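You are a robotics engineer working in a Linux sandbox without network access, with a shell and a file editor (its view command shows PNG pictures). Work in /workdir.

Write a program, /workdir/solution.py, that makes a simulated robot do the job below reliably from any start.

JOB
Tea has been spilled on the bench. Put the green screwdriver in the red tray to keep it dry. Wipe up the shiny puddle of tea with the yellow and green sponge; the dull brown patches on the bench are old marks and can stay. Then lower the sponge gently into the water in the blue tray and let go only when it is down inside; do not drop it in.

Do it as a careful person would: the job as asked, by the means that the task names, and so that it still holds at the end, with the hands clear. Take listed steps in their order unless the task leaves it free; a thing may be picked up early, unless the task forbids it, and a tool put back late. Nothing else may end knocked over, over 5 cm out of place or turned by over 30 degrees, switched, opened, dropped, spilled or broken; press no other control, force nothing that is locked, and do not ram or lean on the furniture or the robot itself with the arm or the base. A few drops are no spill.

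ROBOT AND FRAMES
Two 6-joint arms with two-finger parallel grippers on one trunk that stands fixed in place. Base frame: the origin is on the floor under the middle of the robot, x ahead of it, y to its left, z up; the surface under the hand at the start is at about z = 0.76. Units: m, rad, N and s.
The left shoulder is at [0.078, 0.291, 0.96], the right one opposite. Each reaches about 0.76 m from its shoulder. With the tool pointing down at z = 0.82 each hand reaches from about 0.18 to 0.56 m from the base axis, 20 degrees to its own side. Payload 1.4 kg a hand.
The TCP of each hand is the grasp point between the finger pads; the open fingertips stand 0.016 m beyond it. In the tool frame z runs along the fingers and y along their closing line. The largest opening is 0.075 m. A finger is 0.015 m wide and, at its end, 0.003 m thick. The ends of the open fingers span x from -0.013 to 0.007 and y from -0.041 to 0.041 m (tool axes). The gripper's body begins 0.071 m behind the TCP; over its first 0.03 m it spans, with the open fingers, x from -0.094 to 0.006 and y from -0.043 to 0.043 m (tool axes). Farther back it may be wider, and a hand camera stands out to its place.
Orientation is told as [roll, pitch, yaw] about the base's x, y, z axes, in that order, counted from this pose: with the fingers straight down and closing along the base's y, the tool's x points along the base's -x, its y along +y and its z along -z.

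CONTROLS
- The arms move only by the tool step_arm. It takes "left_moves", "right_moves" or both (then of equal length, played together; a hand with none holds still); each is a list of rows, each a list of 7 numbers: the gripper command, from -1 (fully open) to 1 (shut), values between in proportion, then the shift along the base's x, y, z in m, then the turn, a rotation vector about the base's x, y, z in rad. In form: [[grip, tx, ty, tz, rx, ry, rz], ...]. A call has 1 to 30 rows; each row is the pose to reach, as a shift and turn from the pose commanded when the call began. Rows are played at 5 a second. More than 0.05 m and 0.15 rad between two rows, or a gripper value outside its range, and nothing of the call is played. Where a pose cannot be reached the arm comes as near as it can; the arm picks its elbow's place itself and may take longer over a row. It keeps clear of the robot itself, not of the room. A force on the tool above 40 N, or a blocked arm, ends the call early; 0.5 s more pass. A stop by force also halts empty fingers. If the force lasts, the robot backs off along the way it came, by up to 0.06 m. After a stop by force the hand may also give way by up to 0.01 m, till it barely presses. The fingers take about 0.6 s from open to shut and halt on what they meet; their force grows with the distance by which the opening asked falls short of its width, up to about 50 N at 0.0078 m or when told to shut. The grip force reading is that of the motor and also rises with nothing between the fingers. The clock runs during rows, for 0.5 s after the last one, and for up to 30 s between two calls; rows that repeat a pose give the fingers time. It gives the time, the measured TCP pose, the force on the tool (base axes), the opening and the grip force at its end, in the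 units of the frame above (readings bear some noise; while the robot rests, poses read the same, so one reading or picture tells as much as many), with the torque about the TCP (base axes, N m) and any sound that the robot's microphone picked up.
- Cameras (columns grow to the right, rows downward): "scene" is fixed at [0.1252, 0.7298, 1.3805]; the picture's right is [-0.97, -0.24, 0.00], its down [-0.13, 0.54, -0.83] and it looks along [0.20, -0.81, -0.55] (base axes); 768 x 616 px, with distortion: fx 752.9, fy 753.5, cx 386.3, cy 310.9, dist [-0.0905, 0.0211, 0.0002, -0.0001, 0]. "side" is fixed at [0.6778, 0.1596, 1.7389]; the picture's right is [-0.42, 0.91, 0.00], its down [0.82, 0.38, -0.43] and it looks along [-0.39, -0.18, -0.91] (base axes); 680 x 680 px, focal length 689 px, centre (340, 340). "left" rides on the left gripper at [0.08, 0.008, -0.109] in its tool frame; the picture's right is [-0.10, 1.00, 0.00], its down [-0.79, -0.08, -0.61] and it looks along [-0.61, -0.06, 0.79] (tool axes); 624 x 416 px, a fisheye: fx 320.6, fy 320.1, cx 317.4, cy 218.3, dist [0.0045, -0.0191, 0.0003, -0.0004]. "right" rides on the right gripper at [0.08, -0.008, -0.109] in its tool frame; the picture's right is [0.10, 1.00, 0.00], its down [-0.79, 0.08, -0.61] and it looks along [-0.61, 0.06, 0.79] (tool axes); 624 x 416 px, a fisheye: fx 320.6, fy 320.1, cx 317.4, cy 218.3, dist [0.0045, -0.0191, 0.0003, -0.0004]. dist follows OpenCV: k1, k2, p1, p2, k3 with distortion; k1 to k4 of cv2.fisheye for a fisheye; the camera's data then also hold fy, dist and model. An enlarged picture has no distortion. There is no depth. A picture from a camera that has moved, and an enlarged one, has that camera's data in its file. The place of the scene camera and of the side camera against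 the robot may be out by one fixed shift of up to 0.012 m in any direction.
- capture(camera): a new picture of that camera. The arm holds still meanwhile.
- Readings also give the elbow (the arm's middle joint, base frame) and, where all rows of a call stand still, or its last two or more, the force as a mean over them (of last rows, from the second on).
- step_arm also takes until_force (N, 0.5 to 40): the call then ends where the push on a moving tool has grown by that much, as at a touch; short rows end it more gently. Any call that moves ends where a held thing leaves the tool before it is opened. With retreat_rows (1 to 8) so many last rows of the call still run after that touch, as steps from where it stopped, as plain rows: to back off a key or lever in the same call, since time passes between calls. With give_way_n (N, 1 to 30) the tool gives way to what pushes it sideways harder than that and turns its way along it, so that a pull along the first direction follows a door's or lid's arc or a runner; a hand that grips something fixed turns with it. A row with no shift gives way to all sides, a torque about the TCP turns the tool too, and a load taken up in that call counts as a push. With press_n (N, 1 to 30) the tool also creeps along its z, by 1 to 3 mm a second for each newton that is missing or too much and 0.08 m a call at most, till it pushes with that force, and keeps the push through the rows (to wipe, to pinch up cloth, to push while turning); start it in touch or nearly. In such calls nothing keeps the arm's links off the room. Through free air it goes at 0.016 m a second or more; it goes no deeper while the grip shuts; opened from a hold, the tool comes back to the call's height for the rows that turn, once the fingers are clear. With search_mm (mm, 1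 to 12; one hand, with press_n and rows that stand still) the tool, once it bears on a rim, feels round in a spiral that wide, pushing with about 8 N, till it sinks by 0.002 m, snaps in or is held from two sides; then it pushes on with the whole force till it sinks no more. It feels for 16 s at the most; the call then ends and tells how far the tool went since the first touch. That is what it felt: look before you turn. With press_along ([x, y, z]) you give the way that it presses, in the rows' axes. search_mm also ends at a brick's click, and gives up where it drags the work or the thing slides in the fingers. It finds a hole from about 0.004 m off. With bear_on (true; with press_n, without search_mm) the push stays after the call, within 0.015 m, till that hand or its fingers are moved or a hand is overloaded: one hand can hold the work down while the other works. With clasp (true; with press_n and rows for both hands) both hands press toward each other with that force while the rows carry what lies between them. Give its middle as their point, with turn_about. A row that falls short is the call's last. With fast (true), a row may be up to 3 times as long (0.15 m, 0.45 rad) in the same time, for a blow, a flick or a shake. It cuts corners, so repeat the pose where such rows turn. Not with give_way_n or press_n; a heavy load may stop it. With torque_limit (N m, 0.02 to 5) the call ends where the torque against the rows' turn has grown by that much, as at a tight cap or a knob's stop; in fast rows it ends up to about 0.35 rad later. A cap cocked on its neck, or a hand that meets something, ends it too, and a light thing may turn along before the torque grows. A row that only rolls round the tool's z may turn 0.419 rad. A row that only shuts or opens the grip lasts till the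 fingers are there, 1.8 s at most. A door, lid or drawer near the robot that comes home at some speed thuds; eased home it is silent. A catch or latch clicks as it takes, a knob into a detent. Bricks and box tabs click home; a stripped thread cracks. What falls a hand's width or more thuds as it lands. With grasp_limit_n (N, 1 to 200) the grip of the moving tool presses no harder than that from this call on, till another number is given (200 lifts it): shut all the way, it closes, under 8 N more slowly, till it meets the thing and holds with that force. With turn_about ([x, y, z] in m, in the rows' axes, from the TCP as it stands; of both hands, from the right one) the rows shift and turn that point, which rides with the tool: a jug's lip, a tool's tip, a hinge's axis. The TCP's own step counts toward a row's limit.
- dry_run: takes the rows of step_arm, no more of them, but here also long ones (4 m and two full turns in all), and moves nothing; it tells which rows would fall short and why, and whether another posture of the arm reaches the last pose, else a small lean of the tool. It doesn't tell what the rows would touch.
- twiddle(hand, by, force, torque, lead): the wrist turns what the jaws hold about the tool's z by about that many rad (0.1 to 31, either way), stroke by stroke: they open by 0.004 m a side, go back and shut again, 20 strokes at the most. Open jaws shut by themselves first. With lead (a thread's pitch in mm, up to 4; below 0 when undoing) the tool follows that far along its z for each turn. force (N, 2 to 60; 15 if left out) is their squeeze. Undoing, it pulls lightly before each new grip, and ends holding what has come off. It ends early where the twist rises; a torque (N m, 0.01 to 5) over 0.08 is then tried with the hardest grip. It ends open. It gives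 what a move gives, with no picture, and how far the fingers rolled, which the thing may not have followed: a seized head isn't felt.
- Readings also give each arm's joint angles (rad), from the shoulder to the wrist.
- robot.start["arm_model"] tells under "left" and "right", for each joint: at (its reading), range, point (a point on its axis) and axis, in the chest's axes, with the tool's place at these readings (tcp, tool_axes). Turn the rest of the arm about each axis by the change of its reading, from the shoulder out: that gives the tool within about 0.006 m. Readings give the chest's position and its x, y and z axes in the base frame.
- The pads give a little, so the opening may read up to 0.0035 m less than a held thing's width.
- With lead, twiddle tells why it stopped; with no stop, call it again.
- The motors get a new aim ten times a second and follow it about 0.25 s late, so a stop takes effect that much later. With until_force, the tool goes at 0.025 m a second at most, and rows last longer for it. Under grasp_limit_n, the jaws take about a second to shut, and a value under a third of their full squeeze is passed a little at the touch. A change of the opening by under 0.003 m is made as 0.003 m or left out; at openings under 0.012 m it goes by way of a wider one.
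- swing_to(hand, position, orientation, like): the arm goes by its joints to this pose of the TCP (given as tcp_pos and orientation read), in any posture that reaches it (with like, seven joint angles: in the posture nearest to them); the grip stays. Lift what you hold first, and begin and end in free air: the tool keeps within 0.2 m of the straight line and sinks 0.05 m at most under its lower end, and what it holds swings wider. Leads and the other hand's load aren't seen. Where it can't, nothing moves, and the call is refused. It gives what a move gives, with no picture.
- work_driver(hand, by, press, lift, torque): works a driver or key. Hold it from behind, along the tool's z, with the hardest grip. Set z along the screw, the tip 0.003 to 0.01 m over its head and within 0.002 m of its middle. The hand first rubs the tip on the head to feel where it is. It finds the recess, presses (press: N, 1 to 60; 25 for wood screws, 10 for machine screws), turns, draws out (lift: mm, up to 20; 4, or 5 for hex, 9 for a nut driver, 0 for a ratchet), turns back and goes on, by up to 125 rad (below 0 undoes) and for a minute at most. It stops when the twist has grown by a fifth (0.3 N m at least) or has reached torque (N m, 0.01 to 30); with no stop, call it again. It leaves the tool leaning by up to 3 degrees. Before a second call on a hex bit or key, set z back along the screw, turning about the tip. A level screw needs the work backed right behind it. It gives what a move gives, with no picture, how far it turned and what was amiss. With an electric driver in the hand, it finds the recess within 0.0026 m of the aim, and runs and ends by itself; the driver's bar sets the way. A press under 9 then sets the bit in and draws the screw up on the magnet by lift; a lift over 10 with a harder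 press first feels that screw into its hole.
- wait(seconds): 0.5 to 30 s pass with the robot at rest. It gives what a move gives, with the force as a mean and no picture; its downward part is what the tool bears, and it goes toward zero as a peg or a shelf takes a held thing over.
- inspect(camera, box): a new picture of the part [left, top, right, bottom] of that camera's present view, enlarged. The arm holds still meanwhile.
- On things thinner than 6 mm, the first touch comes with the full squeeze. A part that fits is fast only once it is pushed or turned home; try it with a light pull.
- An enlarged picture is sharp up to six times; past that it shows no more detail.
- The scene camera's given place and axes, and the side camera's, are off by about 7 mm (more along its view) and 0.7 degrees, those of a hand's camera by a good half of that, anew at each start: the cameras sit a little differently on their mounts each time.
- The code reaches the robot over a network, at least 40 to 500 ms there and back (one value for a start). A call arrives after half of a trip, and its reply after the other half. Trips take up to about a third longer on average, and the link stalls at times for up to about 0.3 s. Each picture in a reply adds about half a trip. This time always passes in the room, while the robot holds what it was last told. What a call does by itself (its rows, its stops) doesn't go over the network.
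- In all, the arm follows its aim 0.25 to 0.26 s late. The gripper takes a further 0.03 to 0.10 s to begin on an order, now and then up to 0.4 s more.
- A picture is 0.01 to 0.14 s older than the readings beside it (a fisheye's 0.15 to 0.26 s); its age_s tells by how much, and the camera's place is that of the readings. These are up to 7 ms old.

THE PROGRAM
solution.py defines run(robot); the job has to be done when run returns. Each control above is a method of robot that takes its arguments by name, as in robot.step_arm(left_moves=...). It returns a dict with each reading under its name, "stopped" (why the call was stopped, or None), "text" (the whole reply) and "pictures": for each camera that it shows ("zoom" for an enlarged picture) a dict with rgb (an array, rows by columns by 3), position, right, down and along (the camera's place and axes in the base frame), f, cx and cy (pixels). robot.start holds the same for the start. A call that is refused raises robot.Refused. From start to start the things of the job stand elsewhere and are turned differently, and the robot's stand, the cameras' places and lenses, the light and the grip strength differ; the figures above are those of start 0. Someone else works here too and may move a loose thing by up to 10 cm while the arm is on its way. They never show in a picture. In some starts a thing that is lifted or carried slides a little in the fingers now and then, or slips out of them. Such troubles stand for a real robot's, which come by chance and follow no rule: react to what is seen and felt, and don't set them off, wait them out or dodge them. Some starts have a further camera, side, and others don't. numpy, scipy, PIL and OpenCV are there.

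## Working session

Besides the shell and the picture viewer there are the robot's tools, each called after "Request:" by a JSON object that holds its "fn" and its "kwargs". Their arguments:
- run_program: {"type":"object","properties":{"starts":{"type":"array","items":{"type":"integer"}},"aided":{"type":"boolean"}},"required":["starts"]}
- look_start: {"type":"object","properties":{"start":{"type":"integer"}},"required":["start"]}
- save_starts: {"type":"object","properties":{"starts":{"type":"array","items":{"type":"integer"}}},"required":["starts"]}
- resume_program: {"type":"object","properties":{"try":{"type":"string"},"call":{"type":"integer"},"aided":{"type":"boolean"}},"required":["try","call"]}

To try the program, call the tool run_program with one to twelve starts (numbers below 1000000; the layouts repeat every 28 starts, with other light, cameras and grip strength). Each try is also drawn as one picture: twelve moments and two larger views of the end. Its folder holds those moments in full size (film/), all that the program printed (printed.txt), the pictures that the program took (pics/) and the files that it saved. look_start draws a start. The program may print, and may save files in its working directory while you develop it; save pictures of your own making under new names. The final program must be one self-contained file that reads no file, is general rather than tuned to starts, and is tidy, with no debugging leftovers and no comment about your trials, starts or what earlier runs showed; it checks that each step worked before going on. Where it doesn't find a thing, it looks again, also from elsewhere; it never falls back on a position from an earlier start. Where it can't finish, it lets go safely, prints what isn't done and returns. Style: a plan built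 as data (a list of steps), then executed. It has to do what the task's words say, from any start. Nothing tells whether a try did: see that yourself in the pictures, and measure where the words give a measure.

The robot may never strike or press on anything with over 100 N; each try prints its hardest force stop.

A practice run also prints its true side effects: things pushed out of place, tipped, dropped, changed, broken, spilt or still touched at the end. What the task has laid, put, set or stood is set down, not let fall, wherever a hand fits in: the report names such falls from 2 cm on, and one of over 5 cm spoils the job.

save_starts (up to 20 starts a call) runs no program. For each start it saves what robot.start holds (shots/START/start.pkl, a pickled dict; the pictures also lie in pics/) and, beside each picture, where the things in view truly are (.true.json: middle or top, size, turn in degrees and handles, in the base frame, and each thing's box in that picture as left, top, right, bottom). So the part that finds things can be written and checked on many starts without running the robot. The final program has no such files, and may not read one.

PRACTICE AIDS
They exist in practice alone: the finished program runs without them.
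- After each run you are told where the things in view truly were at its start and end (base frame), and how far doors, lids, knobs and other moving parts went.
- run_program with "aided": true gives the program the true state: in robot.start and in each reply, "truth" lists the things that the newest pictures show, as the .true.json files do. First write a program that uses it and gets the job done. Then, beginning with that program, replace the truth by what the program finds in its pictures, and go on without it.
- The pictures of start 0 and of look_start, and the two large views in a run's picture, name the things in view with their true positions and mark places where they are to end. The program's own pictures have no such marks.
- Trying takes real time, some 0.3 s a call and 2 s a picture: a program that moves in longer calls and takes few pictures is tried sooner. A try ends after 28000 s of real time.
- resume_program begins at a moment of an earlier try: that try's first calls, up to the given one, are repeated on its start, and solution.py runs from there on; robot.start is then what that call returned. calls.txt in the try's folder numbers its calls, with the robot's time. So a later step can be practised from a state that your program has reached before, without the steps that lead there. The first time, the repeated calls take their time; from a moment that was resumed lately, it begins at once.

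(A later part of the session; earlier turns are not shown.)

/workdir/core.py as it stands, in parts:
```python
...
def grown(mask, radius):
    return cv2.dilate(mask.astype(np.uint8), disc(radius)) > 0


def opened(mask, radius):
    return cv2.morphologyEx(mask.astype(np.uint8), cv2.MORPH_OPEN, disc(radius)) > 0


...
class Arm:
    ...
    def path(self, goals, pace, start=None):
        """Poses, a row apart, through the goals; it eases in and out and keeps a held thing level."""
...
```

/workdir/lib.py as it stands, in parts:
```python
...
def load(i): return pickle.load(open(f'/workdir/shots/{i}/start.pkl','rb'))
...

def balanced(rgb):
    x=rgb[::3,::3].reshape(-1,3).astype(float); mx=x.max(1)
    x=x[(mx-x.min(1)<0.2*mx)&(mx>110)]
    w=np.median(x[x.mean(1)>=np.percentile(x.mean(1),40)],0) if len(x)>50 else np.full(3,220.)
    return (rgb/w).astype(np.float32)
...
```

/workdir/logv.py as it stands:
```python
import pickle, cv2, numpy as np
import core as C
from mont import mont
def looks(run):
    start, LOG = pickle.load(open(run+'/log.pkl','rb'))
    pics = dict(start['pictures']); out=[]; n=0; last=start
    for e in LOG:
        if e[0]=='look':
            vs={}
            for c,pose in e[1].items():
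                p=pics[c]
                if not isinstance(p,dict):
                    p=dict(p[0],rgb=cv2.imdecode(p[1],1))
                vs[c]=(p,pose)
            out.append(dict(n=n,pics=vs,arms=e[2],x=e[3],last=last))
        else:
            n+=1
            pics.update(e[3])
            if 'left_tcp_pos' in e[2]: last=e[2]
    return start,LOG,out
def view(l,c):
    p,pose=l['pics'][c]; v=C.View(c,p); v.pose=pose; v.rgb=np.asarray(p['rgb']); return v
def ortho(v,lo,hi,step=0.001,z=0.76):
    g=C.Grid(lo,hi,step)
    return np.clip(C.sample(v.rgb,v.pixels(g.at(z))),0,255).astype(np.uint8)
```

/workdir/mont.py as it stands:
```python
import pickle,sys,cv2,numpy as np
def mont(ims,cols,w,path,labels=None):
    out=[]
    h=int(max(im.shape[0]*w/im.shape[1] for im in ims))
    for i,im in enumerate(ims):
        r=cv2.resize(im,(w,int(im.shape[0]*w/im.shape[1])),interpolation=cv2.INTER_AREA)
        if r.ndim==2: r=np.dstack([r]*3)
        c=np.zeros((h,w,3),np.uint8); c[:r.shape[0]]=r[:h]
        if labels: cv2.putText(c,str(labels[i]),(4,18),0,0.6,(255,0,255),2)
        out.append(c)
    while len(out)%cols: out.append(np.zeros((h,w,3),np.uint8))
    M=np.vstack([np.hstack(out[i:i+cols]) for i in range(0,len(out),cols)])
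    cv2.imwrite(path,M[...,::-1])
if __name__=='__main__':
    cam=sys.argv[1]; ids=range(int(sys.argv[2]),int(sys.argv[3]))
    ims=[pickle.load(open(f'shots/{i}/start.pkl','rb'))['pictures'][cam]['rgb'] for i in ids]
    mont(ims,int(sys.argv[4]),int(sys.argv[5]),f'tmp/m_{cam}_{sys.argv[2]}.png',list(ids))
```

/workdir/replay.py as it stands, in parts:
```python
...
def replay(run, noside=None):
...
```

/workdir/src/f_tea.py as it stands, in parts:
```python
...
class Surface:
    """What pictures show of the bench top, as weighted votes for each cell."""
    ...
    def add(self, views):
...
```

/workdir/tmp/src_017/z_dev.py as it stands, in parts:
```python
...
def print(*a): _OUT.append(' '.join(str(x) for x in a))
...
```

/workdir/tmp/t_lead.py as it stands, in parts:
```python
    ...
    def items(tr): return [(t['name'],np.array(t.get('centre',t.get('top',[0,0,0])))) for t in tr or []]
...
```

```bash
cd /workdir && cat src/g_*.py src/z_dev.py; cat build.sh; cat tmp/t_clut.py
```

```text
# ------------------------------------------------------------------ the job

PARKED = {"left": frame((0.29, 0.35, 0.97), (0, 0, -0.5)) @ DOWN,
          "right": frame((0.29, -0.33, 0.97), (0, 0, 0.6)) @ DOWN}
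LOOKOUTS = [(hand, frame((x, side * y, 0.98), (0, 0, side * yaw)) @ DOWN)
            for x, y, yaw in ((0.36, 0.08, -0.3), (0.50, 0.20, 0.0), (0.30, 0.22, 0.0), (0.42, 0.42, 0.3))
            for hand, side in (("left", 1), ("right", -1))]
GRIP_FORCE = {"screwdriver": 35, "sponge": 7}
HELD_WIDTH = {"screwdriver": (0.009, 0.024), "sponge": (0.015, 0.07)}
TRAVEL_HEIGHT = BENCH + 0.11
LIGHT_TOUCH = {"press_n": 2, "press_along": [0, 0, -1]}


def apart(pose, other, shift, turn):
    """Whether two poses differ by more than this shift or this turn."""
    return (np.linalg.norm(pose[:3, 3] - other[:3, 3]) > shift
            or np.linalg.norm(turn_of(pose @ np.linalg.inv(other))) > turn)


class Job:
    """The robot's skills.  Each checks its own outcome and raises Setback if that is not as meant."""

    def __init__(self, robot):
        self.robot = robot
        self.world = World()
        self.arms = {hand: Arm(robot, hand, self.world) for hand in HANDS}
        self.fixed = [name for name in ("scene", "side") if name in robot.start["pictures"]]
        self.puddle = self.tea = self.watched = None
        self.clutter = np.ones(Surface.GRID.shape, bool)
        self.views = {}
        self.take_in(robot.start["pictures"])

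    # -- looking

    def take_in(self, pictures):
        self.views = {name: View(name, picture) for name, picture in pictures.items() if name in self.world.slot}
        for name, view in self.views.items():
            arm = self.arms.get(name)
            if arm:
                if arm.grip == -1 and arm.width > FULL_OPENING - 0.001:
                    arm.mount.learn(view, arm.reading)
                view.given[:3, 3] += arm.reading[:3, :3] @ arm.mount.shift
                view.pivot = arm.reading[:3, 3]
                self.world.hand_moved(name, np.linalg.norm(arm.joints - arm.joints_at_look))
                arm.joints_at_look = arm.joints
            else:
                view.hide(np.vstack([arm.balls() for arm in self.arms.values()]))
            view.pose = view.corrected(self.world.error(name))
            for holder in self.arms.values():
                if holder.load:
                    view.blank(carry(holder.pose @ holder.hold, grid_of(*np.outer(SIZE[holder.load], [-0.5, 0.5]))))
        held = [arm.load for arm in self.arms.values()]
        self.world.update(list(self.views.values()), [thing for thing in SIZE if thing not in held])

    def look(self, *hands):
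        """New pictures from the fixed cameras and from these hands."""
        self.take_in({name: self.robot.capture(camera=name)["pictures"][name] for name in [*self.fixed, *hands]})

    def search(self, found, what):
        """Looks from one place after another, with the free hands, until found() is true."""
        if found():
            return
        self.look(*HANDS)
        for hand, lookout in LOOKOUTS:
            if found():
                return
            arm = self.arms[hand]
            self.park(self.other(arm))
            if arm.load is None and arm.can_follow([lookout]):
                self.travel(arm, lookout)
                self.look(hand)
        if not found():
            raise Setback("cannot see the " + what)

    def find(self, *things):
        for thing in things:
            self.search(lambda: thing in self.world.known, thing)

    def lies_home(self, thing):
        return thing in self.world.known and self.world.tray_at(self.world.pose(thing)[:2, 3]) == HOME[thing]

    # -- moving

    def other(self, arm):
        return self.arms[HANDS[1 - HANDS.index(arm.hand)]]

    def check(self, arm, stop=None):
        """Raises if the hand has lost its load or its move was stopped."""
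        if arm.load and not (HELD_WIDTH[arm.load][0] < arm.width < HELD_WIDTH[arm.load][1] and arm.squeeze > 1):
            thing, arm.load = arm.load, None
            raise Setback("the %s is not in the fingers" % thing)
        if stop:
            raise Setback("the %s hand was stopped (%s)" % (arm.hand, stop))

    def move(self, arm, *goals, **options):
        self.check(arm, arm.move(*goals, **options))

    def travel(self, arm, goal):
        """Takes an empty hand to the goal, over everything on the bench."""
        def lifted(pose):
            return raised(pose, max(TRAVEL_HEIGHT - pose[2, 3], 0))
        self.move(arm, lifted(arm.pose), lifted(goal), goal)

    def park(self, arm):
        if arm.load is None and arm.miss(PARKED[arm.hand]) > 0.03:
            arm.open_to(FULL_OPENING)
            self.travel(arm, PARKED[arm.hand])

    def height_of_load(self, arm):
        return carry(arm.pose @ arm.hold, BODY[arm.load])[:, 2].min() - BENCH

    def lift(self, arm):
        """Raises the load until it clears the trays' rims."""
        for _ in range(2):
            missing = CARRY_GAP - self.height_of_load(arm)
            if missing > 0.015:
                first = [arm.unloaded()] if missing > CARRY_GAP - 0.02 else []
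                self.move(arm, *first, raised(arm.pose, missing), pace=0.015)

    def bring_over(self, arm, goal):
        """Takes the load to just over the goal, or higher after a long way, on which the arm sags unseen."""
        far = np.linalg.norm(arm.pose[:2, 3] - goal[:2, 3]) > 0.03
        if far:
            self.lift(arm)
        self.move(arm, raised(goal, CARRY_GAP if far else HOVER_GAP), pace=0.025 if far else 0.012)

    def touch_down(self, arm, goal, tolerance=0.02):
        """Lets the hand creep down until it bears on something, which must be at the goal's height."""
        for _ in range(3):
            before = arm.pose[2, 3]
            rows = int(np.clip((before - goal[2, 3]) / 0.003 + 5, 5, 22))
            self.check(arm, arm.play([arm.pose] * rows, **LIGHT_TOUCH))
            if arm.pose[2, 3] < goal[2, 3] - 0.004 or arm.pose[2, 3] > before - 0.002:
                break
        if arm.pose[2, 3] > goal[2, 3] + tolerance:
            raise Setback("the %s hand met something on the way down" % arm.hand)

    def stroke(self, arm, start, end):
        """Drags the load over the bench with a light touch.  The soft arm lags: that is made up, then eased off."""
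        def drag(*shifts):
            self.move(arm, *[frame((*shift, 0)) @ arm.pose for shift in shifts], pace=0.009, **LIGHT_TOUCH)

        self.touch_down(arm, start)
        drag(end[:2, 3] - arm.pose[:2, 3])
        lag = end[:2, 3] - arm.pose[:2, 3]
        drag(lag, lag, lag, -0.1 * (end - start)[:2, 3])
        self.lift(arm)

    def let_go(self, arm, opening):
        """Opens the fingers, takes the weight off them and draws them back."""
        arm.open_to(opening)
        arm.load = None
        arm.work_fingers(4)
        ways = ((0, 0), (0.025, 0.015), (0.04, 0.06))
        self.move(arm, *[raised(backed(arm.unloaded(), back), up) for back, up in ways], pace=0.012)

    def set_aside(self, arm):
        """Sets the load down on a free part of the bench, near where it was taken from."""
        thing, shifts = arm.load, grid_of(np.arange(-0.3, 0.31, 0.02), np.arange(-0.3, 0.31, 0.02), [0])
        places = frame(shifts) @ arm.taken_from
        tools, body = places @ np.linalg.inv(arm.hold), carry(places, BODY[thing])
        free = np.minimum(clearance(self.world, body), hand_clearance(self.world, tools, FULL_OPENING, thing)) > 0.01
        free &= within_reach(arm, tools) & ~grown(self.clutter | self.tea, 6)[Surface.GRID.cell(body)].any(1)
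        free &= [self.world.tray_at(place[:2, 3]) is None for place in places]
        index, _ = best_reachable(arm, tools, np.where(free, 20 * np.linalg.norm(shifts, axis=1), np.inf))
        goal = arm.taken_from @ np.linalg.inv(arm.hold) if index is None else tools[index]
        self.bring_over(arm, goal)
        self.set_down(arm)

    def set_down(self, arm):
        """Lowers the load, where it is, until it rests on something, and lets go."""
        self.touch_down(arm, raised(arm.pose, -self.height_of_load(arm)), np.inf)
        self.let_go(arm, RELEASE_OPENING[arm.load])

    def recover(self):
        """After a setback: lifts the hands clear and takes a fresh look.

        A load that has met with two setbacks may have slid in the fingers; it is set aside, to be taken anew.
        """
        for arm in self.arms.values():
            if arm.load:
                arm.setbacks += 1
                self.lift(arm)
                if arm.setbacks > 1:
                    self.set_aside(arm)
            elif arm.pose[2, 3] < TRAVEL_HEIGHT - 0.03:
                self.let_go(arm, arm.width + 0.012)
            self.park(arm)
        self.look(*HANDS)

    # -- taking things

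    def take(self, thing):
        """The arm that holds the thing, which is picked up first if need be."""
        for arm in self.arms.values():
            if arm.load == thing:
                return arm
        arm, grasp = self.approach(thing)
        self.straddle(arm, thing, grasp)
        arm.taken_from = self.world.pose(thing)
        arm.hold = np.linalg.inv(grasp)
        arm.hold[[0, 2], 3] = (np.linalg.inv(arm.pose) @ arm.taken_from)[[0, 2], 3]
        arm.open_to(0)
        arm.work_fingers(8, grasp_limit_n=GRIP_FORCE[thing])
        arm.load, arm.setbacks = thing, 0
        self.world.forget(thing)
        self.check(arm)
        self.lift(arm)
        self.look(arm.hand)
        return arm

    def approach(self, thing):
        """Brings the best suited hand over the thing, until a look from there confirms the choice."""
        def wiping(arm, grasp):
            wet = thing == "sponge" and self.tea.any()
            return choose_strokes(self.world, arm, grasp, self.tea, self.clutter)[1] / 4 if wet else 0.0

        arm = grasp = None
        for _ in range(5):
            self.find(thing, HOME[thing])
            if arm and not apart(arm.pose, backed(self.world.pose(thing) @ grasp, 0.09), 0.025, 0.25):
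                return arm, grasp
            arm, grasp = choose_grasp(self.world, self.arms.values(), thing, HOME[thing], wiping)
            if arm is None:
                raise Setback("neither hand can take the %s to the %s" % (thing, HOME[thing]))
            self.park(self.other(arm))
            arm.open_to(FULL_OPENING)
            self.travel(arm, backed(self.world.pose(thing) @ grasp, 0.09))
            self.look(arm.hand)
        raise Setback("the %s does not stay where it is seen" % thing)

    def straddle(self, arm, thing, grasp):
        """Lines the open fingers up just over the thing, then lowers them around it."""
        planned = self.world.pose(thing)

        def offset(standoff):
            self.look(arm.hand)
            if thing not in self.world.known or apart(self.world.pose(thing), planned, 0.025, 0.3):
                raise Setback("the %s has moved" % thing)
            return np.abs((np.linalg.inv(arm.pose) @ backed(self.world.pose(thing) @ grasp, standoff))[:3, 3])

        standoff = SIZE[thing][2] - TIP_GAP[thing] + 0.014
        openings = (FULL_OPENING, *OPENINGS[thing])
        arm.open_to(widest_opening(self.world, backed(planned @ grasp, standoff), thing, openings))
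        for _ in range(4):
            self.move(arm, backed(self.world.pose(thing) @ grasp, standoff), pace=0.02)
            if (offset(standoff) < [0.006, 0.0025, 0.01]).all():
                break
        if thing == "screwdriver":
            arm.open_to(widest_opening(self.world, planned @ grasp, thing, OPENINGS[thing]))
            arm.work_fingers()
            arm.move(backed(self.world.pose(thing) @ grasp, 0.004), pace=0.008, until_force=18)
            self.touch_down(arm, self.world.pose(thing) @ grasp, 0.009)
            return
        for _ in range(3):
            arm.move(self.world.pose(thing) @ grasp, pace=0.008, until_force=18)
            if (offset(0) < [0.008, 0.007, 0.005]).all():
                return
        raise Setback("the fingers do not get around the %s" % thing)

    # -- the steps of the plan

    def survey(self):
        surface = Surface()

        def puddle_found():
            surface.add(self.views.values())
            self.puddle = surface.puddle()
            return self.puddle is not None

        for arm in self.arms.values():
            self.park(arm)
        self.look(*HANDS)
        self.search(puddle_found, "puddle")
        self.tea = self.puddle
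        marked = ~surface.clean() & ~grown(self.puddle, 3)
        self.watched = grown(self.puddle, 2) | (grown(self.puddle, 20) & ~grown(marked, 4))
        self.clutter = surface.clutter()
        self.find(*SIZE)
        for thing in HOME:
            local = carry(np.linalg.inv(self.world.pose(thing)), Surface.GRID.at(BENCH))
            self.clutter &= box_distance(local, SIZE[thing]) > 0.012

    def put_away(self, thing):
        """Lays the thing in its tray.  One that has slipped in by itself is taken up and laid anew, if a hand fits."""
        tray, world = HOME[thing], self.world
        if self.lies_home(thing) and choose_grasp(world, self.arms.values(), thing, tray)[0] is None:
            print("The %s lies in the %s where no hand fits; it is left there." % (thing, tray))
            return
        arm = self.take(thing)
        goal = self.hover(arm, tray)
        self.touch_down(arm, goal)
        self.look(arm.hand)
        body = carry(np.linalg.inv(world.pose(tray)) @ arm.pose @ arm.hold, BODY[thing])
        if tray not in world.known or box_distance(body, TRAY).max() > 0:
            raise Setback("the %s is not inside the %s" % (thing, tray))
        self.let_go(arm, RELEASE_OPENING[thing])
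        self.look(arm.hand)
        self.park(arm)
        self.look(*HANDS)
        self.find(thing, tray)
        if not self.lies_home(thing):
            raise Setback("the %s does not lie in the %s" % (thing, tray))

    def hover(self, arm, tray):
        """Brings the load just over its place in the tray, looking as it goes; gives the tool's pose for that place."""
        thing, world = arm.load, self.world
        planned = goal = cost = None
        for _ in range(6):
            self.find(tray)
            if planned is None or apart(world.pose(tray), planned, 0.012, 0.1) or arm.strain([goal])[0] > cost + 1:
                planned = world.pose(tray)
                tool, cost = choose_laying(world, arm, thing, tray, np.linalg.inv(arm.hold))
                if tool is None:
                    self.set_aside(arm)
                    raise Setback("the %s is out of reach with this grasp" % tray)
                in_tray = np.linalg.inv(planned) @ tool
            goal = world.pose(tray) @ in_tray
            gap = np.clip(arm.pose[2, 3] - goal[2, 3], HOVER_GAP - 0.01, HOVER_GAP + 0.01)
            if not apart(arm.pose, raised(goal, gap), 0.008, 0.08):
                break
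            self.bring_over(arm, goal)
            self.look(arm.hand)
        return goal

    def wipe_up(self, thing):
        arm = self.take(thing)
        for _ in range(4):
            strokes = self.plan_strokes(arm)
            for start, end in strokes:
                self.bring_over(arm, start)
                self.stroke(arm, start, end)
            left = self.tea_left(arm, frame((end - start)[:3, 3] / 2) @ start)
            self.tea = grown(left, 4)
            if not left.any():
                return
        raise Setback("some tea stays on the bench")

    def plan_strokes(self, arm):
        """Plans the strokes and brings the sponge over their start; plans anew if a tray has moved meanwhile."""
        for _ in range(3):
            trays = [self.world.pose(tray) for tray in TRAYS]
            strokes, _ = choose_strokes(self.world, arm, np.linalg.inv(arm.hold), self.tea, self.clutter)
            if strokes is None:
                self.set_aside(arm)
                raise Setback("the tea is out of reach with this grasp")
            self.bring_over(arm, strokes[0, 0])
            self.look(arm.hand)
            if not any(apart(self.world.pose(tray), before, 0.008, 0.1) for tray, before in zip(TRAYS, trays)):
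                return strokes
        raise Setback("the trays do not stay where they are seen")

    def tea_left(self, arm, tool):
        """Holds the sponge to one side of the wiped place, then to another, until all of it has been seen."""
        angles = np.arange(12) * np.pi / 6
        shifts = 0.14 * np.c_[np.cos(angles), np.sin(angles), np.zeros(12)]
        asides = frame(shifts) @ tool
        rims = carry(np.linalg.inv(self.world.pose("red tray")) @ asides @ arm.hold, BODY["sponge"])
        over_red = box_distance(rims, TRAY).min(1) < 0
        outward = np.sign(shifts[:, 1] * PARKED[arm.hand][1, 3])
        costs = over_red - np.abs(shifts @ tool[:3, 1]) / 0.14 - 0.1 * outward
        held_up = raised(asides, CARRY_GAP)
        usable = (arm.strain(held_up) < 2.5) & (hand_clearance(self.world, held_up, SPONGE[1], "sponge") > 0.02)
        surface = Surface()
        for index in [i for i in np.argsort(costs) if usable[i]][:5]:
            if arm.can_follow([held_up[index]]):
                self.bring_over(arm, asides[index])
                self.look(*HANDS)
                surface.add(self.views.values())
                if (surface.seen[grown(self.puddle, 2)] > 0.3).mean() > 0.99:
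                    return surface.amber() & self.watched
        raise Setback("cannot see the wiped place")

    def withdraw(self):
        for arm in self.arms.values():
            self.park(arm)
        for thing in HOME:
            if not self.lies_home(thing):
                self.put_away(thing)

    def give_up(self):
        """Sets down whatever is still held, in its tray if it can, and draws the hands clear."""
        for arm in self.arms.values():
            for action, argument in ((self.put_away, arm.load), (self.set_aside, arm), (self.set_down, arm)):
                if arm.load:
                    attempt(self, action, [argument], 1)
        attempt(self, self.recover, [], 2)


# ------------------------------------------------------------------ the plan

PLAN = [
    ("find the things and the puddle", Job.survey, []),
    ("put the screwdriver in the red tray", Job.put_away, ["screwdriver"]),
    ("look the bench over again", Job.survey, []),
    ("wipe up the tea with the sponge", Job.wipe_up, ["sponge"]),
    ("lower the sponge into the water in the blue tray", Job.put_away, ["sponge"]),
    ("draw the hands clear and check the trays", Job.withdraw, []),
]


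def attempt(job, action, arguments, tries):
    """Whether the action worked, in so many tries.  A picture that cannot be made sense of counts as a setback."""
    for number in range(tries):
        try:
            if number:
                job.recover()
            action(*arguments)
            return True
        except (Setback, job.robot.Refused, ValueError, IndexError, cv2.error) as setback:
            print("Setback:", setback)
    return False


def report_undone(job, steps):
    for words, action, arguments in steps:
        if not (action is Job.put_away and job.lies_home(*arguments)):
            print("Not done:", words)


def run(robot):
    job = Job(robot)
    for number, (words, action, arguments) in enumerate(PLAN):
        if not attempt(job, action, [job, *arguments], 6):
            job.give_up()
            report_undone(job, PLAN[number:])
            return
        print("Done:", words)


# ---- development wrapper (not part of the final program)
import pickle as _pk, traceback as _tb
_run = run
_OUT = []
_print = print
def print(*a): _OUT.append(' '.join(str(x) for x in a))
_LOG = []
def _truth(reply):
    o = {}
    for t in reply.get('truth') or []:
        n = t['name']
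        if n == 'terminal screwdriver':
            y = np.radians(t['yaw']); o['screwdriver'] = np.array([t['centre'][0]-0.0315*np.cos(y), t['centre'][1]-0.0315*np.sin(y), y])
        if n == 'tray reject': o['red tray'] = np.array([*t['top'][:2], np.radians(t['yaw'])])
        if n == 'TO TEST tray': o['blue tray'] = np.array([*t['centre'][:2], np.radians(t['yaw'])])
        if n == 'sponge':
            c = np.array(t['corners'])[:, :2]; a, b = c[1]-c[0], c[2]-c[1]; d = a if a@a > b@b else b
            o['sponge'] = np.array([*t['centre'][:2], np.arctan2(d[1], d[0])])
    return o
class _Spy:
    def __init__(s, robot): s.r = robot; s.start = robot.start; s.Refused = robot.Refused; s.n = 0; s.truth = _truth(robot.start); s.raw = {}
    def setup(s):
        key = np.array(list(s.start['left_tcp_pos'][:2]) + list(s.start['right_tcp_pos'][:2])); s.job = None; s.count = {}
        s.fault = dict(next((f for k, f in _FAULTS.items() if np.abs(key - k).max() < 0.0006), {}))
        if s.fault: print('FAULT', s.fault)
        if s.fault.get('noside'): s.start = dict(s.start, pictures={c: p for c, p in s.start['pictures'].items() if c != 'side'})
    def inject(s, k):
        h = 'left' if 'left_moves' in k else 'right'; arm = s.job.arms[h]; rows = k[h + '_moves']
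        if not arm.load: return None
        f = s.fault.get(arm.load); n = s.count[arm.load] = s.count.get(arm.load, 0) + 1
        if not f or n != f[1]: return None
        if f[0] == 'slide':
            arm.hold = frame(f[2], (0, f[3], 0)) @ arm.hold; print('INJECT slide'); return None
        s.r.step_arm(**{**k, h + '_moves': rows[:max(1, int(len(rows) * f[2]))]})
        s.r.step_arm(**{h + '_moves': [[-1, 0, 0, 0, 0, 0, 0]] * 4})
        r = dict(s.r.step_arm(**{h + '_moves': [[rows[0][0], 0, 0, 0, 0, 0, 0]] * 8})); s.n += 2
        print('INJECT drop', r[h + '_tcp_pos']); r['stopped'] = 'the held thing left the tool'; return r
    def __getattr__(s, name):
        def call(**k):
            r = (name == 'step_arm' and s.inject(k)) or getattr(s.r, name)(**k); s.n += 1
            _LOG.append((name, k, {a: b for a, b in r.items() if a != 'pictures'}, {c: ({a: b for a, b in p.items() if a != 'rgb'}, cv2.imencode('.png', np.asarray(p['rgb']))[1]) for c, p in (r.get('pictures') or {}).items()}))
            s.truth.update(_truth(r)); s.raw.update({t['name']: t for t in r.get('truth') or []})
            extra = {a: b for a, b in r.items() if a not in s.start and 'joints allow' not in a and 'mean force' not in a and a not in ('taken', 'pictures')}
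            if name == 'step_arm':
                h = 'left' if 'left_moves' in k else 'right'
                print(f"   #{s.n} t{r['t']} {h[0]} x{len(k[h+'_moves'])} {({a: b for a, b in k.items() if 'moves' not in a}) or ''} p{r[h+'_tcp_pos']} F{r[h+'_contact_force']} w{r[h+'_width']} g{r[h+'_grasp_force']}", ('STOP ' + r['stopped'][:110]) if r['stopped'] else '', {a: str(b)[:160] for a, b in extra.items() if a != 'stopped'} or '')
            elif name == 'dry_run' and any('short' in a for a in r): print('   dry', r['text'][:200])
            return r
        return call
def run(robot):
    spy = _Spy(robot); spy.setup(); take = Job.take_in
    def take_in(self, pictures):
        spy.job = self; take(self, pictures); views = self.views; w = self.world; out = []
        for t in SIZE:
            if t in w.known:
                x = w.x[w.slot[t]]; sb = ''.join(c[0].upper() if c == 'side' else c[0] for c in w.seen_by[t])
                if t in spy.truth: d = x - spy.truth[t]; out.append(f"{t[:3]}:{sb} e{d[0]*1000:.0f},{d[1]*1000:.0f},{np.degrees(wrap(d[2], np.pi)):.0f}")
                else: out.append(f"{t[:3]}:{sb} {x[0]*1000:.0f},{x[1]*1000:.0f},{np.degrees(wrap(x[2])):.0f}")
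        for h in HANDS:
            if h in views: e = w.error(h); out.append(f"{h[0]}E {np.degrees(e[:3]).round(1)} {(e[3:]*1000).round(0)}")
        for a in self.arms.values():
            t = spy.raw.get({'screwdriver': 'terminal screwdriver'}.get(a.load, a.load))
            if t: m = (a.pose @ a.hold @ frame((0.0315 * (a.load == 'screwdriver'), 0, 0))); out.append(f"held est {m[:3, 3].round(3)} tilt {np.degrees(np.arcsin(m[2, :2])).round(0)} true {t['centre']} {t.get('foot_top_z', t.get('top_z'))} {t.get('tilt', '')}")
        print(f"  look #{spy.n}", ' | '.join(out)); _LOG.append(('look', {c: v.pose for c, v in views.items()}, {a.hand: (a.pose, None if a.hold is None else a.hold.copy(), a.load) for a in self.arms.values()}, w.x.copy()))
    Job.take_in = take_in
    try: _run(spy)
    finally:
        Job.take_in = take
        _pk.dump(({a: b for a, b in robot.start.items()}, _LOG), open('log.pkl', 'wb'))
        open('dev.txt', 'w').write('\n'.join(_OUT) + '\n')
        _print(' / '.join(l[:90] for l in _OUT if l.startswith(('Setback', 'Not done', 'tea left', 'INJECT', 'The '))), 't', [e[2]['t'] for e in _LOG if e[0] == 'step_arm'][-1:])
#!/bin/bash
cd /workdir
cat src/[a-y]_*.py > core.py
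if [ "$1" = final ]; then cp core.py solution.py; else cat core.py src/z_faults.txt src/z_dev.py > solution.py; fi
python3 -m py_compile solution.py && wc -l solution.py
import sys; sys.path.insert(0,'/workdir')
from replay import *
from logv import ortho, mont
ims=[];lab=[]
for run in sys.argv[1:]:
    job,start=replay('/workdir/runs/'+run,True)
    S=C.Surface(); S.add(job.views.values()); cl=S.clutter(); tea=S.puddle()
    c=(0.43,0.0) if 'start30' in run else (0.33,0.05)
    lo,hi=(c[0]-0.12,c[1]-0.15),(c[0]+0.12,c[1]+0.15)
    ims+=[ortho(v,lo,hi)[::-1,::-1] for v in job.views.values()]
    g=C.Grid(lo,hi,0.001); cell=C.Surface.GRID.cell(g.xy); s=np.maximum(S.seen,1e-6)
    ims.append(np.dstack([(S.tinted/s)[cell]*255,(S.glossy/s)[cell]*255,np.clip(S.seen[cell]*120,0,255)]).astype(np.uint8)[::-1,::-1])
    lab+=[f'{c} {v.burnt:.2f}' for c,v in job.views.items()]+['tint gloss seen']
mont(ims,4,390,'/workdir/tmp/m1.png',lab)
```

```bash
cd /workdir && cat replay.py && cat > tmp/t_pud.py <<'E'
import sys; sys.path.insert(0,'/workdir')
from replay import *
from logv import ortho, mont
for run in sys.argv[1:]:
    job,start=replay('/workdir/runs/'+run,True)
    S=C.Surface(); S.add(job.views.values()); self=S
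    count, labels = cv2.connectedComponents(C.opened(self.tinted > 0.4 * self.seen, 2).astype(np.uint8))
    print(run)
    for patch in (labels == i for i in range(1, count)):
        around = C.grown(patch, 6) & ~patch
        gloss = self.glossy[patch].sum() / self.seen[patch].sum()
        area = patch.sum() * self.GRID.step ** 2
        if gloss>0.05 and area>2e-4: print('  at',self.GRID.xy[patch].mean(0).round(3),'area',round(area*1e4,1),'gloss',round(gloss,2),'unseen',(self.seen[around] <= 0.2).mean().round(3),'white',(self.white[around].sum()/self.seen[around].sum()).round(2))
E
python3 tmp/t_pud.py 018_start117 021_start30
```

```text
"""Replays the looks of a logged run through the present code, up to the end of the second survey."""
import pickle, cv2, numpy as np, re
import core as C
class Fake:
    Refused=KeyError
def replay(run, noside=None):
    start, LOG = pickle.load(open(run+'/log.pkl','rb'))
    txt=open(run+'/dev.txt').read().split('\n')
    i=next(i for i,l in enumerate(txt) if l.startswith('Done: look the bench')); upto=sum('look #' in l for l in txt[:i])
    looks=[e for e in LOG if e[0]=='look']
    noside = ('side' not in looks[0][1]) if noside is None else noside
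    keep=lambda d:{c:p for c,p in d.items() if not (noside and c=='side')}
    r=Fake(); r.start=dict(start,pictures=keep(start['pictures'])); job=C.Job(r); pics={}; n=0; seen=[]
    for e in LOG:
        if e[0]=='look':
            n+=1
            if n>1:
                for h,(pose,hold,load) in e[2].items():
                    a=job.arms[h]
                    if load and not a.load: job.world.forget(load)
                    a.hold,a.load=hold,load
                job.take_in(keep({c:dict(pics[c][0],rgb=cv2.imdecode(pics[c][1],1)) for c in e[1]}))
            seen.append(dict(job.views))
            for c,v in job.views.items(): v.rgb=np.asarray(start['pictures'][c]['rgb']) if n==1 else cv2.imdecode(pics[c][1],1)
            if n==upto: break
        else:
            pics.update(e[3])
            if 'left_tcp_pos' in e[2]:
                for a in job.arms.values(): a.note(e[2])
            for h in C.HANDS:
                if e[0]=='step_arm' and h+'_moves' in e[1]: job.arms[h].grip=e[1][h+'_moves'][-1][0]
    job.history=seen
    return job,start
018_start117
  at [0.329 0.031] area 53.7 gloss 0.37 unseen 0.0 white 0.58
021_start30
  at [ 0.431 -0.013] area 43.8 gloss 0.51 unseen 0.0 white 0.89
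```

```bash
cd /workdir && cat > tmp/t_wb.py <<'E'
import sys; sys.path.insert(0,'/workdir')
from replay import *
from logv import ortho, mont
job,start=replay('/workdir/runs/'+sys.argv[1],True)
ims=[];lab=[]
for c,v in job.views.items():
    ims.append(v.rgb); lab.append(c)
    white=(v.sat<0.12)&(v.val>0.5)
    ims.append(np.clip(v.image*200,0,255).astype(np.uint8)); lab.append('balanced')
    ims.append(np.dstack([white*255,np.clip(v.sat*800,0,255),v.hidden*255]).astype(np.uint8)); lab.append('white sat hidden')
    print(c, v.burnt, (v.rgb/np.maximum(v.image,1e-6))[200,300])
mont(ims,3,520,'/workdir/tmp/m1.png',lab)
E
python3 tmp/t_wb.py 018_start117
```

```text
scene 0.0 [223. 201. 183.]
left 0.0 [104. 126. 121.]
right 0.0 [245. 223. 205.]
```

View /workdir/tmp/m1.png

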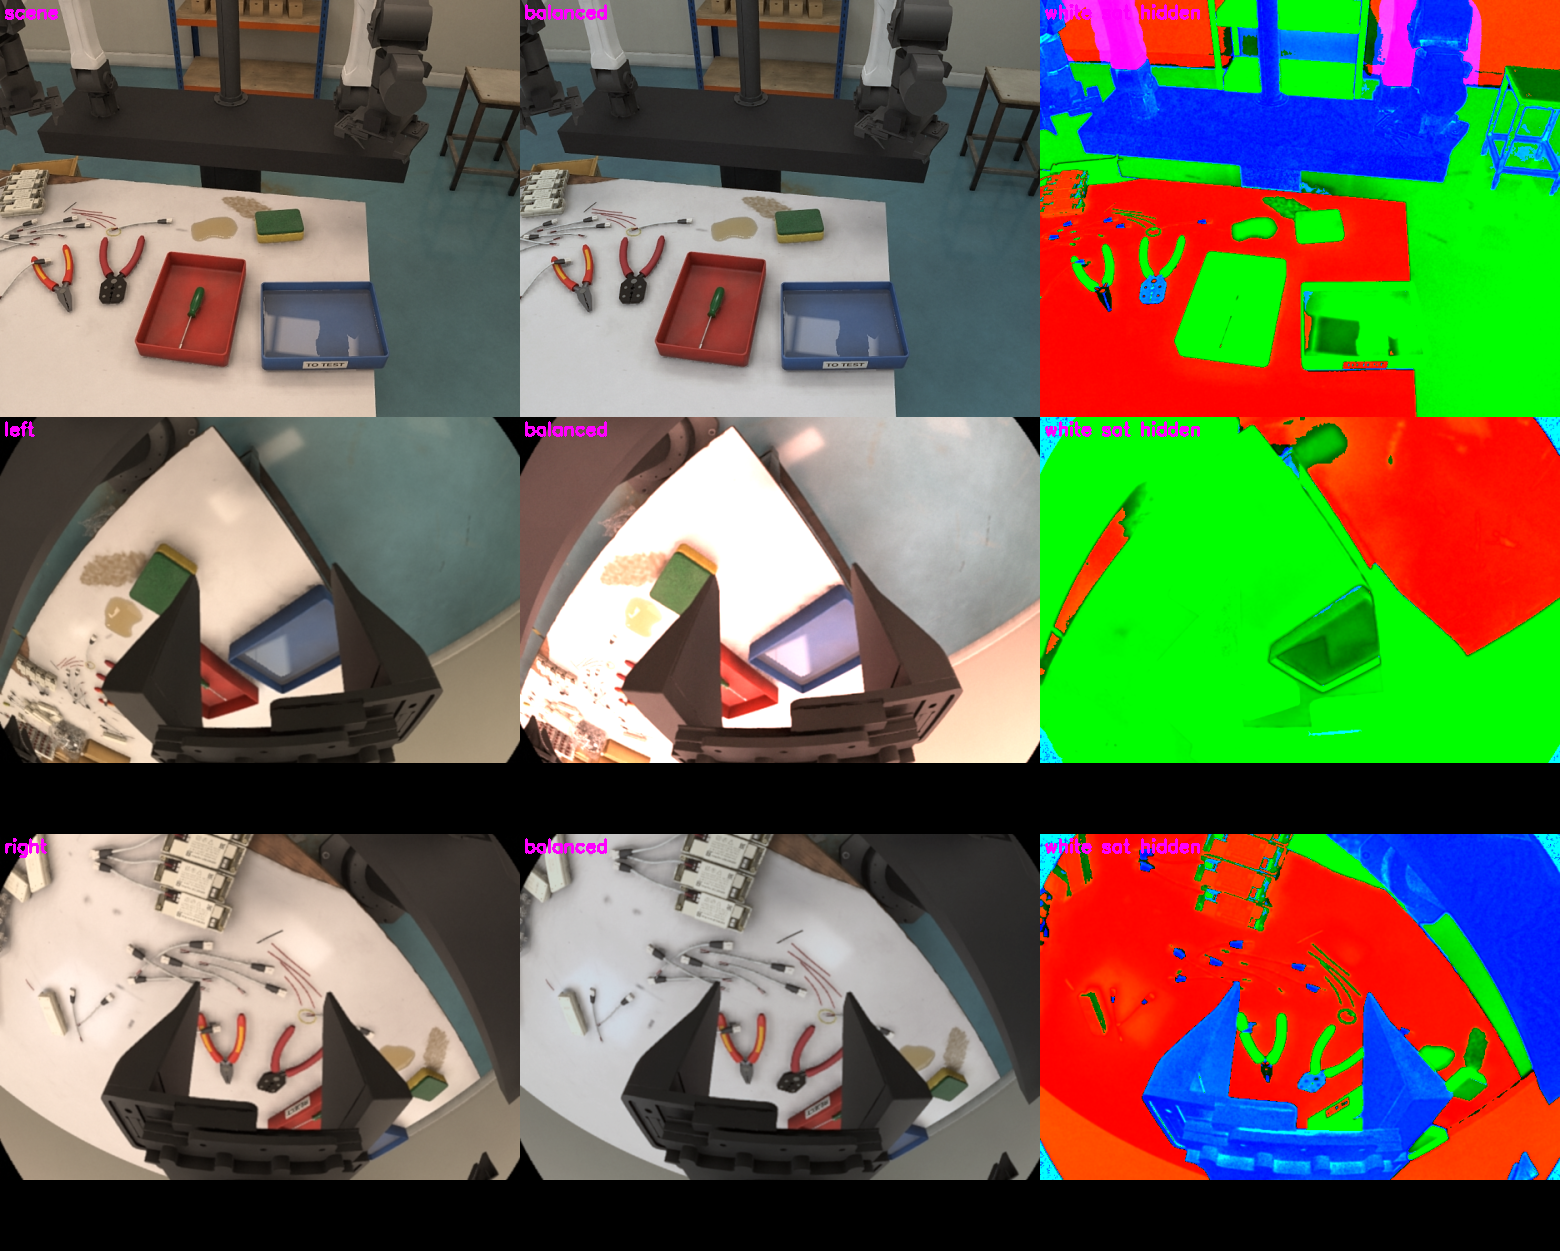

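```bash
cd /workdir && ls runs | tail -5; ls runs | wc -l; ls runs/021_start30; ls runs/021_start30/pics | head -8; ls shots | wc -l; cat > tmp/t_wb2.py <<'E'
import sys,glob,os,cv2,numpy as np,pickle
def old(rgb):
    pixels = rgb[::3, ::3].reshape(-1, 3).astype(float); top = pixels.max(1)
    pale = pixels[(top - pixels.min(1) < 0.2 * top) & (top > 110)]
    if len(pale)<=50: return np.full(3,220.)
    return np.median(pale[pale.mean(1) >= np.percentile(pale.mean(1), 40)], 0)
out={}
for d in sorted(glob.glob('runs/0[12]*'))+sorted(glob.glob('shots/*')):
    for f in sorted(glob.glob(d+'/pics/*.png')):
        cam=os.path.basename(f)[:-4].split('_')[-1]
        rgb=cv2.imread(f)[...,::-1]
        out.setdefault((d,cam),[]).append((f,old(rgb),rgb[::3,::3].copy() if cam in('left','right') else rgb[::5,::5].copy()))
pickle.dump(out,open('/tmp/wb.pkl','wb'))
print(sum(len(v) for v in out.values()))
E
time python3 tmp/t_wb2.py; df -h /tmp | tail -1; free -g | head -2
```

```text
021_start50
021_start52
021_start54
021_start55
021_start59
93
calls.txt
dev.txt
film
film.png
log.pkl
pics
printed.txt
solution.py
000_left.json
000_left.png
000_right.json
000_right.png
000_scene.json
000_scene.png
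000_side.json
000_side.png
96
6409
/dev/vda        252G  9.7G   72G  12% /
               total        used        free      shared  buff/cache   available
Mem:               3           0           0           0           2           3
real	2m0.815s
user	1m41.058s
sys	0m4.827s
```

```bash
cd /workdir && cat > tmp/t_wb3.py <<'E'
import pickle,numpy as np
D=pickle.load(open('/tmp/wb.pkl','rb'))
sat=lambda w:(w.max(-1)-w.min(-1))/w.max(-1)
rows=[]
for (d,cam),L in D.items():
    W=np.array([w for f,w,_ in L]); ch=W/W.mean(1,keepdims=True); med=np.median(ch,0)
    dev=np.abs(ch-med).max(1)
    rows.append((sat(med),d,cam,len(L),dev.max(),(dev>0.03).sum(),W.mean(1).min(),W.mean(1).max(),med.round(2)))
for cam in ('scene','side','left','right'):
    s=np.array([r[0] for r in rows if r[2]==cam]); print(cam,len(s),np.percentile(s,[0,25,50,75,90,97,100]).round(3))
print('big sat');[print(r) for r in sorted(rows,key=lambda r:-r[0])[:12]]
print('dev');[print(r) for r in sorted(rows,key=lambda r:-r[4])[:25]]
E
python3 tmp/t_wb3.py | sed 's/np.float64//g; s/np.int64//g' | cut -c1-220
```

```text
scene 177 [0.    0.02  0.038 0.068 0.095 0.165 0.189]
side 177 [0.    0.025 0.043 0.068 0.107 0.118 0.159]
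left 177 [0.    0.017 0.041 0.081 0.112 0.145 0.187]
right 177 [0.    0.016 0.035 0.064 0.084 0.114 0.172]
big sat
((0.18897637795275585), 'shots/53', 'scene', 1, (0.0), (0), (229.0), (229.0), array([1.11, 0.99, 0.9 ]))
((0.18671624380285803), 'runs/018_start117', 'left', 25, (0.21545893719806775), (8), (113.0), (233.66666666666666), array([1.1, 1. , 0.9]))
((0.1866214675312202), 'runs/013_start40', 'scene', 22, (0.005208664593009393), (0), (218.33333333333334), (226.66666666666666), array([1.11, 0.99, 0.9 ]))
((0.1863952045277195), 'runs/013_start53', 'scene', 22, (0.0046150908164996896), (0), (228.0), (229.66666666666666), array([1.11, 0.99, 0.9 ]))
((0.1851851851851851), 'shots/40', 'scene', 1, (0.0), (0), (219.33333333333334), (219.33333333333334), array([1.11, 0.99, 0.9 ]))
((0.18503937007874025), 'runs/012_start53', 'scene', 32, (0.0048365188911971835), (0), (228.0), (229.66666666666666), array([1.11, 0.99, 0.9 ]))
((0.17802025694254622), 'runs/018_start117', 'scene', 25, (0.0019687665935980148), (0), (201.66666666666666), (203.33333333333334), array([1.1, 1. , 0.9]))
((0.17695562734927936), 'runs/014_start64', 'left', 14, (0.0538257762956873), (1), (208.33333333333334), (245.33333333333334), array([0.9 , 1.01, 1.09]))
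((0.17622950819672137), 'shots/64', 'left', 1, (0.0), (0), (223.33333333333334), (223.33333333333334), array([0.9 , 1.01, 1.09]))
((0.17167237788080347), 'runs/016_start76', 'right', 13, (0.009982872522632746), (0), (198.66666666666666), (229.66666666666666), array([1.1 , 0.99, 0.91]))
((0.16269841269841276), 'shots/76', 'right', 1, (0.0), (0), (229.66666666666666), (229.66666666666666), array([1.1 , 0.98, 0.92]))
((0.1589958158995816), 'runs/021_start45', 'side', 1, (0.0), (0), (220.0), (220.0), array([1.09, 1.  , 0.91]))
dev
((0.18671624380285803), 'runs/018_start117', 'left', 25, (0.21545893719806775), (8), (113.0), (233.66666666666666), array([1.1, 1. , 0.9]))
((0.14515778584191905), 'runs/021_start30', 'left', 16, (0.07628735440959744), (2), (177.33333333333334), (252.0), array([1.09, 0.98, 0.93]))
((0.002616092308483093), 'runs/020_start9', 'right', 21, (0.06683518432744218), (2), (210.33333333333334), (255.0), array([1., 1., 1.]))
((0.14394951892707777), 'runs/021_start52', 'left', 16, (0.06007672110147588), (4), (186.66666666666666), (251.33333333333334), array([1.07, 1.  , 0.92]))
((0.0), 'runs/012_start9', 'right', 17, (0.059171597633136175), (2), (225.33333333333334), (255.0), array([1., 1., 1.]))
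((0.0013089016455132346), 'runs/013_start9', 'right', 12, (0.059046184542555946), (2), (223.33333333333334), (255.0), array([1., 1., 1.]))
((0.17695562734927936), 'runs/014_start64', 'left', 14, (0.0538257762956873), (1), (208.33333333333334), (245.33333333333334), array([0.9 , 1.01, 1.09]))
((0.10236220472440939), 'runs/014_start71', 'left', 16, (0.05196714285555071), (11), (193.66666666666666), (253.66666666666666), array([1.05, 1.  , 0.95]))
((0.1069863138053677), 'runs/013_start40', 'left', 14, (0.05181657848324517), (2), (215.33333333333334), (252.0), array([1.05, 1.02, 0.94]))
((0.112916165119646), 'runs/016_start74', 'left', 36, (0.05037805853450017), (5), (189.33333333333334), (252.33333333333334), array([1.06, 1.  , 0.94]))
((0.0876348387129729), 'runs/018_start118', 'left', 16, (0.05017130557590899), (2), (164.0), (253.66666666666666), array([1.06, 0.98, 0.96]))
((0.06719367588932815), 'runs/021_start50', 'right', 13, (0.048766516171338536), (1), (181.0), (253.33333333333334), array([1.04, 1.  , 0.97]))
((0.09148061385475945), 'runs/021_start50', 'left', 16, (0.048038925563396395), (5), (173.33333333333334), (254.66666666666666), array([1.05, 1.  , 0.95]))
((0.09038940934573776), 'runs/021_start54', 'left', 15, (0.04720861969207313), (3), (170.0), (254.66666666666666), array([1.05, 1.  , 0.95]))
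((0.008842213464732844), 'runs/018_start113', 'left', 16, (0.04668728234979891), (1), (176.33333333333334), (252.33333333333334), array([1.01, 1.  , 1.  ]))
((0.14255319148936174), 'runs/021_start52', 'right', 13, (0.04590518369773111), (2), (215.0), (247.66666666666666), array([1.08, 1.  , 0.92]))
((0.012256291708465879), 'runs/019_start118', 'right', 13, (0.045830754950495045), (1), (170.66666666666666), (232.0), array([1.01, 1.  , 1.  ]))
((0.1574803149606299), 'runs/018_start117', 'right', 7, (0.04491522120444347), (1), (224.33333333333334), (244.33333333333334), array([1.09, 0.99, 0.92]))
((0.083966092628984), 'runs/014_start62', 'left', 14, (0.04404787788352371), (3), (162.66666666666666), (249.66666666666666), array([1.04, 1.  , 0.95]))
((0.06653251900355342), 'runs/018_start114', 'left', 24, (0.04383933852208888), (4), (174.33333333333334), (246.66666666666666), array([1.04, 0.99, 0.97]))
((0.04186046511627907), 'runs/017_start99991', 'right', 13, (0.043530208291847505), (1), (158.66666666666666), (221.66666666666666), array([1.02, 1.  , 0.98]))
((0.04185332138743138), 'runs/016_start78', 'right', 13, (0.04336106489184688), (1), (150.0), (211.0), array([1.03, 0.99, 0.98]))
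((0.016913056386376826), 'runs/020_start2', 'left', 20, (0.04272949466909359), (4), (164.66666666666666), (255.0), array([1.01, 1.  , 1.  ]))
((0.04376012965964335), 'runs/021_start29', 'left', 17, (0.042450407469126095), (2), (180.0), (242.66666666666666), array([1.02, 1.  , 0.98]))
((0.07663388801595238), 'runs/017_start1000', 'left', 16, (0.04241260860779961), (8), (180.33333333333334), (255.0), array([1.04, 1.  , 0.96]))
```

```bash
cd /workdir && cat > tmp/t_wb4.py <<'E'
import pickle,numpy as np
D=pickle.load(open('/tmp/wb.pkl','rb'))
def new(rgb,stages=((0.35,85),(0.17,40))):
    pixels=rgb.reshape(-1,3).astype(float); pixels=pixels[pixels.max(1)>110]
    white=np.full(3,220.)
    for spread,share in stages:
        rel=pixels/white
        pale=pixels[np.ptp(rel,axis=1)<spread*rel.max(1)]
        if len(pale)>50: white=np.median(pale[pale.mean(1)>=np.percentile(pale.mean(1),share)],0)
    return white
rows=[];diff=[]
for (d,cam),L in D.items():
    W0=np.array([w for f,w,_ in L]); W=np.array([new(im) for f,w,im in L]); ch=W/W.mean(1,keepdims=True); med=np.median(ch,0)
    dev=np.abs(ch-med).max(1); ch0=W0/W0.mean(1,keepdims=True); dev0=np.abs(ch0-np.median(ch0,0)).max(1)
    for (f,_,_),a,b,x,y in zip(L,W0,W,dev0,dev): diff.append((f,a,b,x,y))
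x=np.array([d[3] for d in diff]); y=np.array([d[4] for d in diff])
for t in (0.02,0.03,0.04,0.05,0.07): print(t,(x>t).sum(),(y>t).sum())
print('worst new');[print(d[0],d[1],d[2],round(d[3],3),round(d[4],3)) for d in sorted(diff,key=lambda d:-d[4])[:12]]
print('biggest change');[print(d[0],d[1],d[2],round(d[3],3),round(d[4],3)) for d in sorted(diff,key=lambda d:-np.abs(d[1]-d[2]).max())[:25]]
c=np.array([np.abs(d[1]-d[2]).max() for d in diff]); print(np.percentile(c,[50,90,99]))
E
time python3 tmp/t_wb4.py
```

```text
0.02 260 260
0.03 146 155
0.04 57 55
0.05 18 13
0.07 7 1
worst new
runs/021_start30/pics/116_left.png [255. 254. 247.] [255. 255. 253.] 0.076 0.088
runs/021_start52/pics/117_left.png [255. 254. 245.] [255. 255. 250.] 0.06 0.069
runs/020_start9/pics/099_right.png [222. 213. 196.] [222. 213. 196.] 0.067 0.067
runs/012_start9/pics/045_right.png [237. 227. 212.] [237. 227. 212.] 0.059 0.059
runs/013_start9/pics/045_right.png [235. 225. 210.] [235. 225. 210.] 0.059 0.059
runs/016_start74/pics/187_left.png [254. 254. 249.] [255. 255. 254.] 0.05 0.058
runs/016_start74/pics/233_left.png [254. 254. 248.] [255. 255. 253.] 0.049 0.056
runs/013_start40/pics/121_left.png [254. 253. 249.] [255. 255. 254.] 0.052 0.056
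runs/014_start71/pics/149_left.png [254. 254. 253.] [255. 255. 255.] 0.052 0.055
runs/014_start64/pics/090_left.png [228. 253. 255.] [228. 253. 255.] 0.054 0.055
runs/021_start50/pics/118_left.png [255. 255. 254.] [255. 255. 255.] 0.048 0.052
runs/013_start40/pics/132_left.png [254. 253. 241.] [255. 255. 252.] 0.03 0.05
biggest change
runs/018_start117/pics/085_left.png [104. 126. 121.] [232. 205. 182.] 0.215 0.002
runs/018_start117/pics/081_left.png [101. 122. 116.] [222. 196. 174.] 0.211 0.003
runs/018_start117/pics/006_left.png [106. 127. 121.] [226. 201. 178.] 0.206 0.002
runs/018_start117/pics/160_left.png [111. 126. 117.] [220. 195. 173.] 0.164 0.001
runs/018_start117/pics/027_left.png [121. 126. 118.] [214. 190. 168.] 0.11 0.002
runs/018_start117/pics/142_left.png [134.5 129.5 126.5] [225. 200. 178.] 0.074 0.003
runs/018_start117/pics/156_left.png [138. 132. 128.] [227. 201. 179.] 0.067 0.002
runs/018_start117/pics/070_left.png [247. 223. 199.] [186. 163. 143.] 0.006 0.012
runs/018_start117/pics/151_left.png [166. 155. 151.] [222. 197. 175.] 0.062 0.001
runs/021_start30/pics/113_left.png [233. 212. 200.] [182. 164. 147.] 0.004 0.035
runs/013_start40/pics/127_left.png [231. 217. 198.] [254. 254. 250.] 0.024 0.048
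runs/021_start52/pics/037_right.png [245. 227. 208.] [198. 180. 164.] 0.005 0.019
runs/018_start117/pics/039_left.png [253. 227. 203.] [209. 184. 163.] 0.007 0.006
runs/021_start30/pics/103_left.png [226. 206. 195.] [189. 170. 152.] 0.007 0.037
runs/016_start76/pics/037_right.png [234. 209. 193.] [192. 168. 154.] 0.002 0.014
runs/018_start117/pics/055_left.png [251. 225. 202.] [211. 187. 165.] 0.006 0.003
runs/018_start115/pics/127_left.png [241. 219. 206.] [213. 192. 169.] 0.001 0.044
runs/021_start52/pics/103_left.png [250. 237. 221.] [218. 202. 184.] 0.016 0.007
runs/018_start117/pics/146_left.png [189.  173.  161.5] [219. 194. 173.] 0.027 0.003
runs/018_start117/pics/020_left.png [234. 210. 189.] [205. 181. 160.] 0.005 0.004
runs/018_start117/pics/016_left.png [254. 230. 206.] [229. 203. 179.] 0.002 0.004
runs/018_start117/pics/135_left.png [254. 230. 208.] [229. 204. 182.] 0.004 0.005
runs/021_start52/pics/110_left.png [232. 215. 195.] [206. 190. 170.] 0.009 0.017
runs/013_start40/pics/046_scene.png [250. 225. 205.] [226. 200. 181.] 0.005 0.002
runs/018_start117/pics/064_left.png [254. 229. 205.] [232. 205. 182.] 0.004 0.002
[ 0.  1. 14.]
real	0m37.513s
user	0m37.279s
sys	0m0.248s
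```

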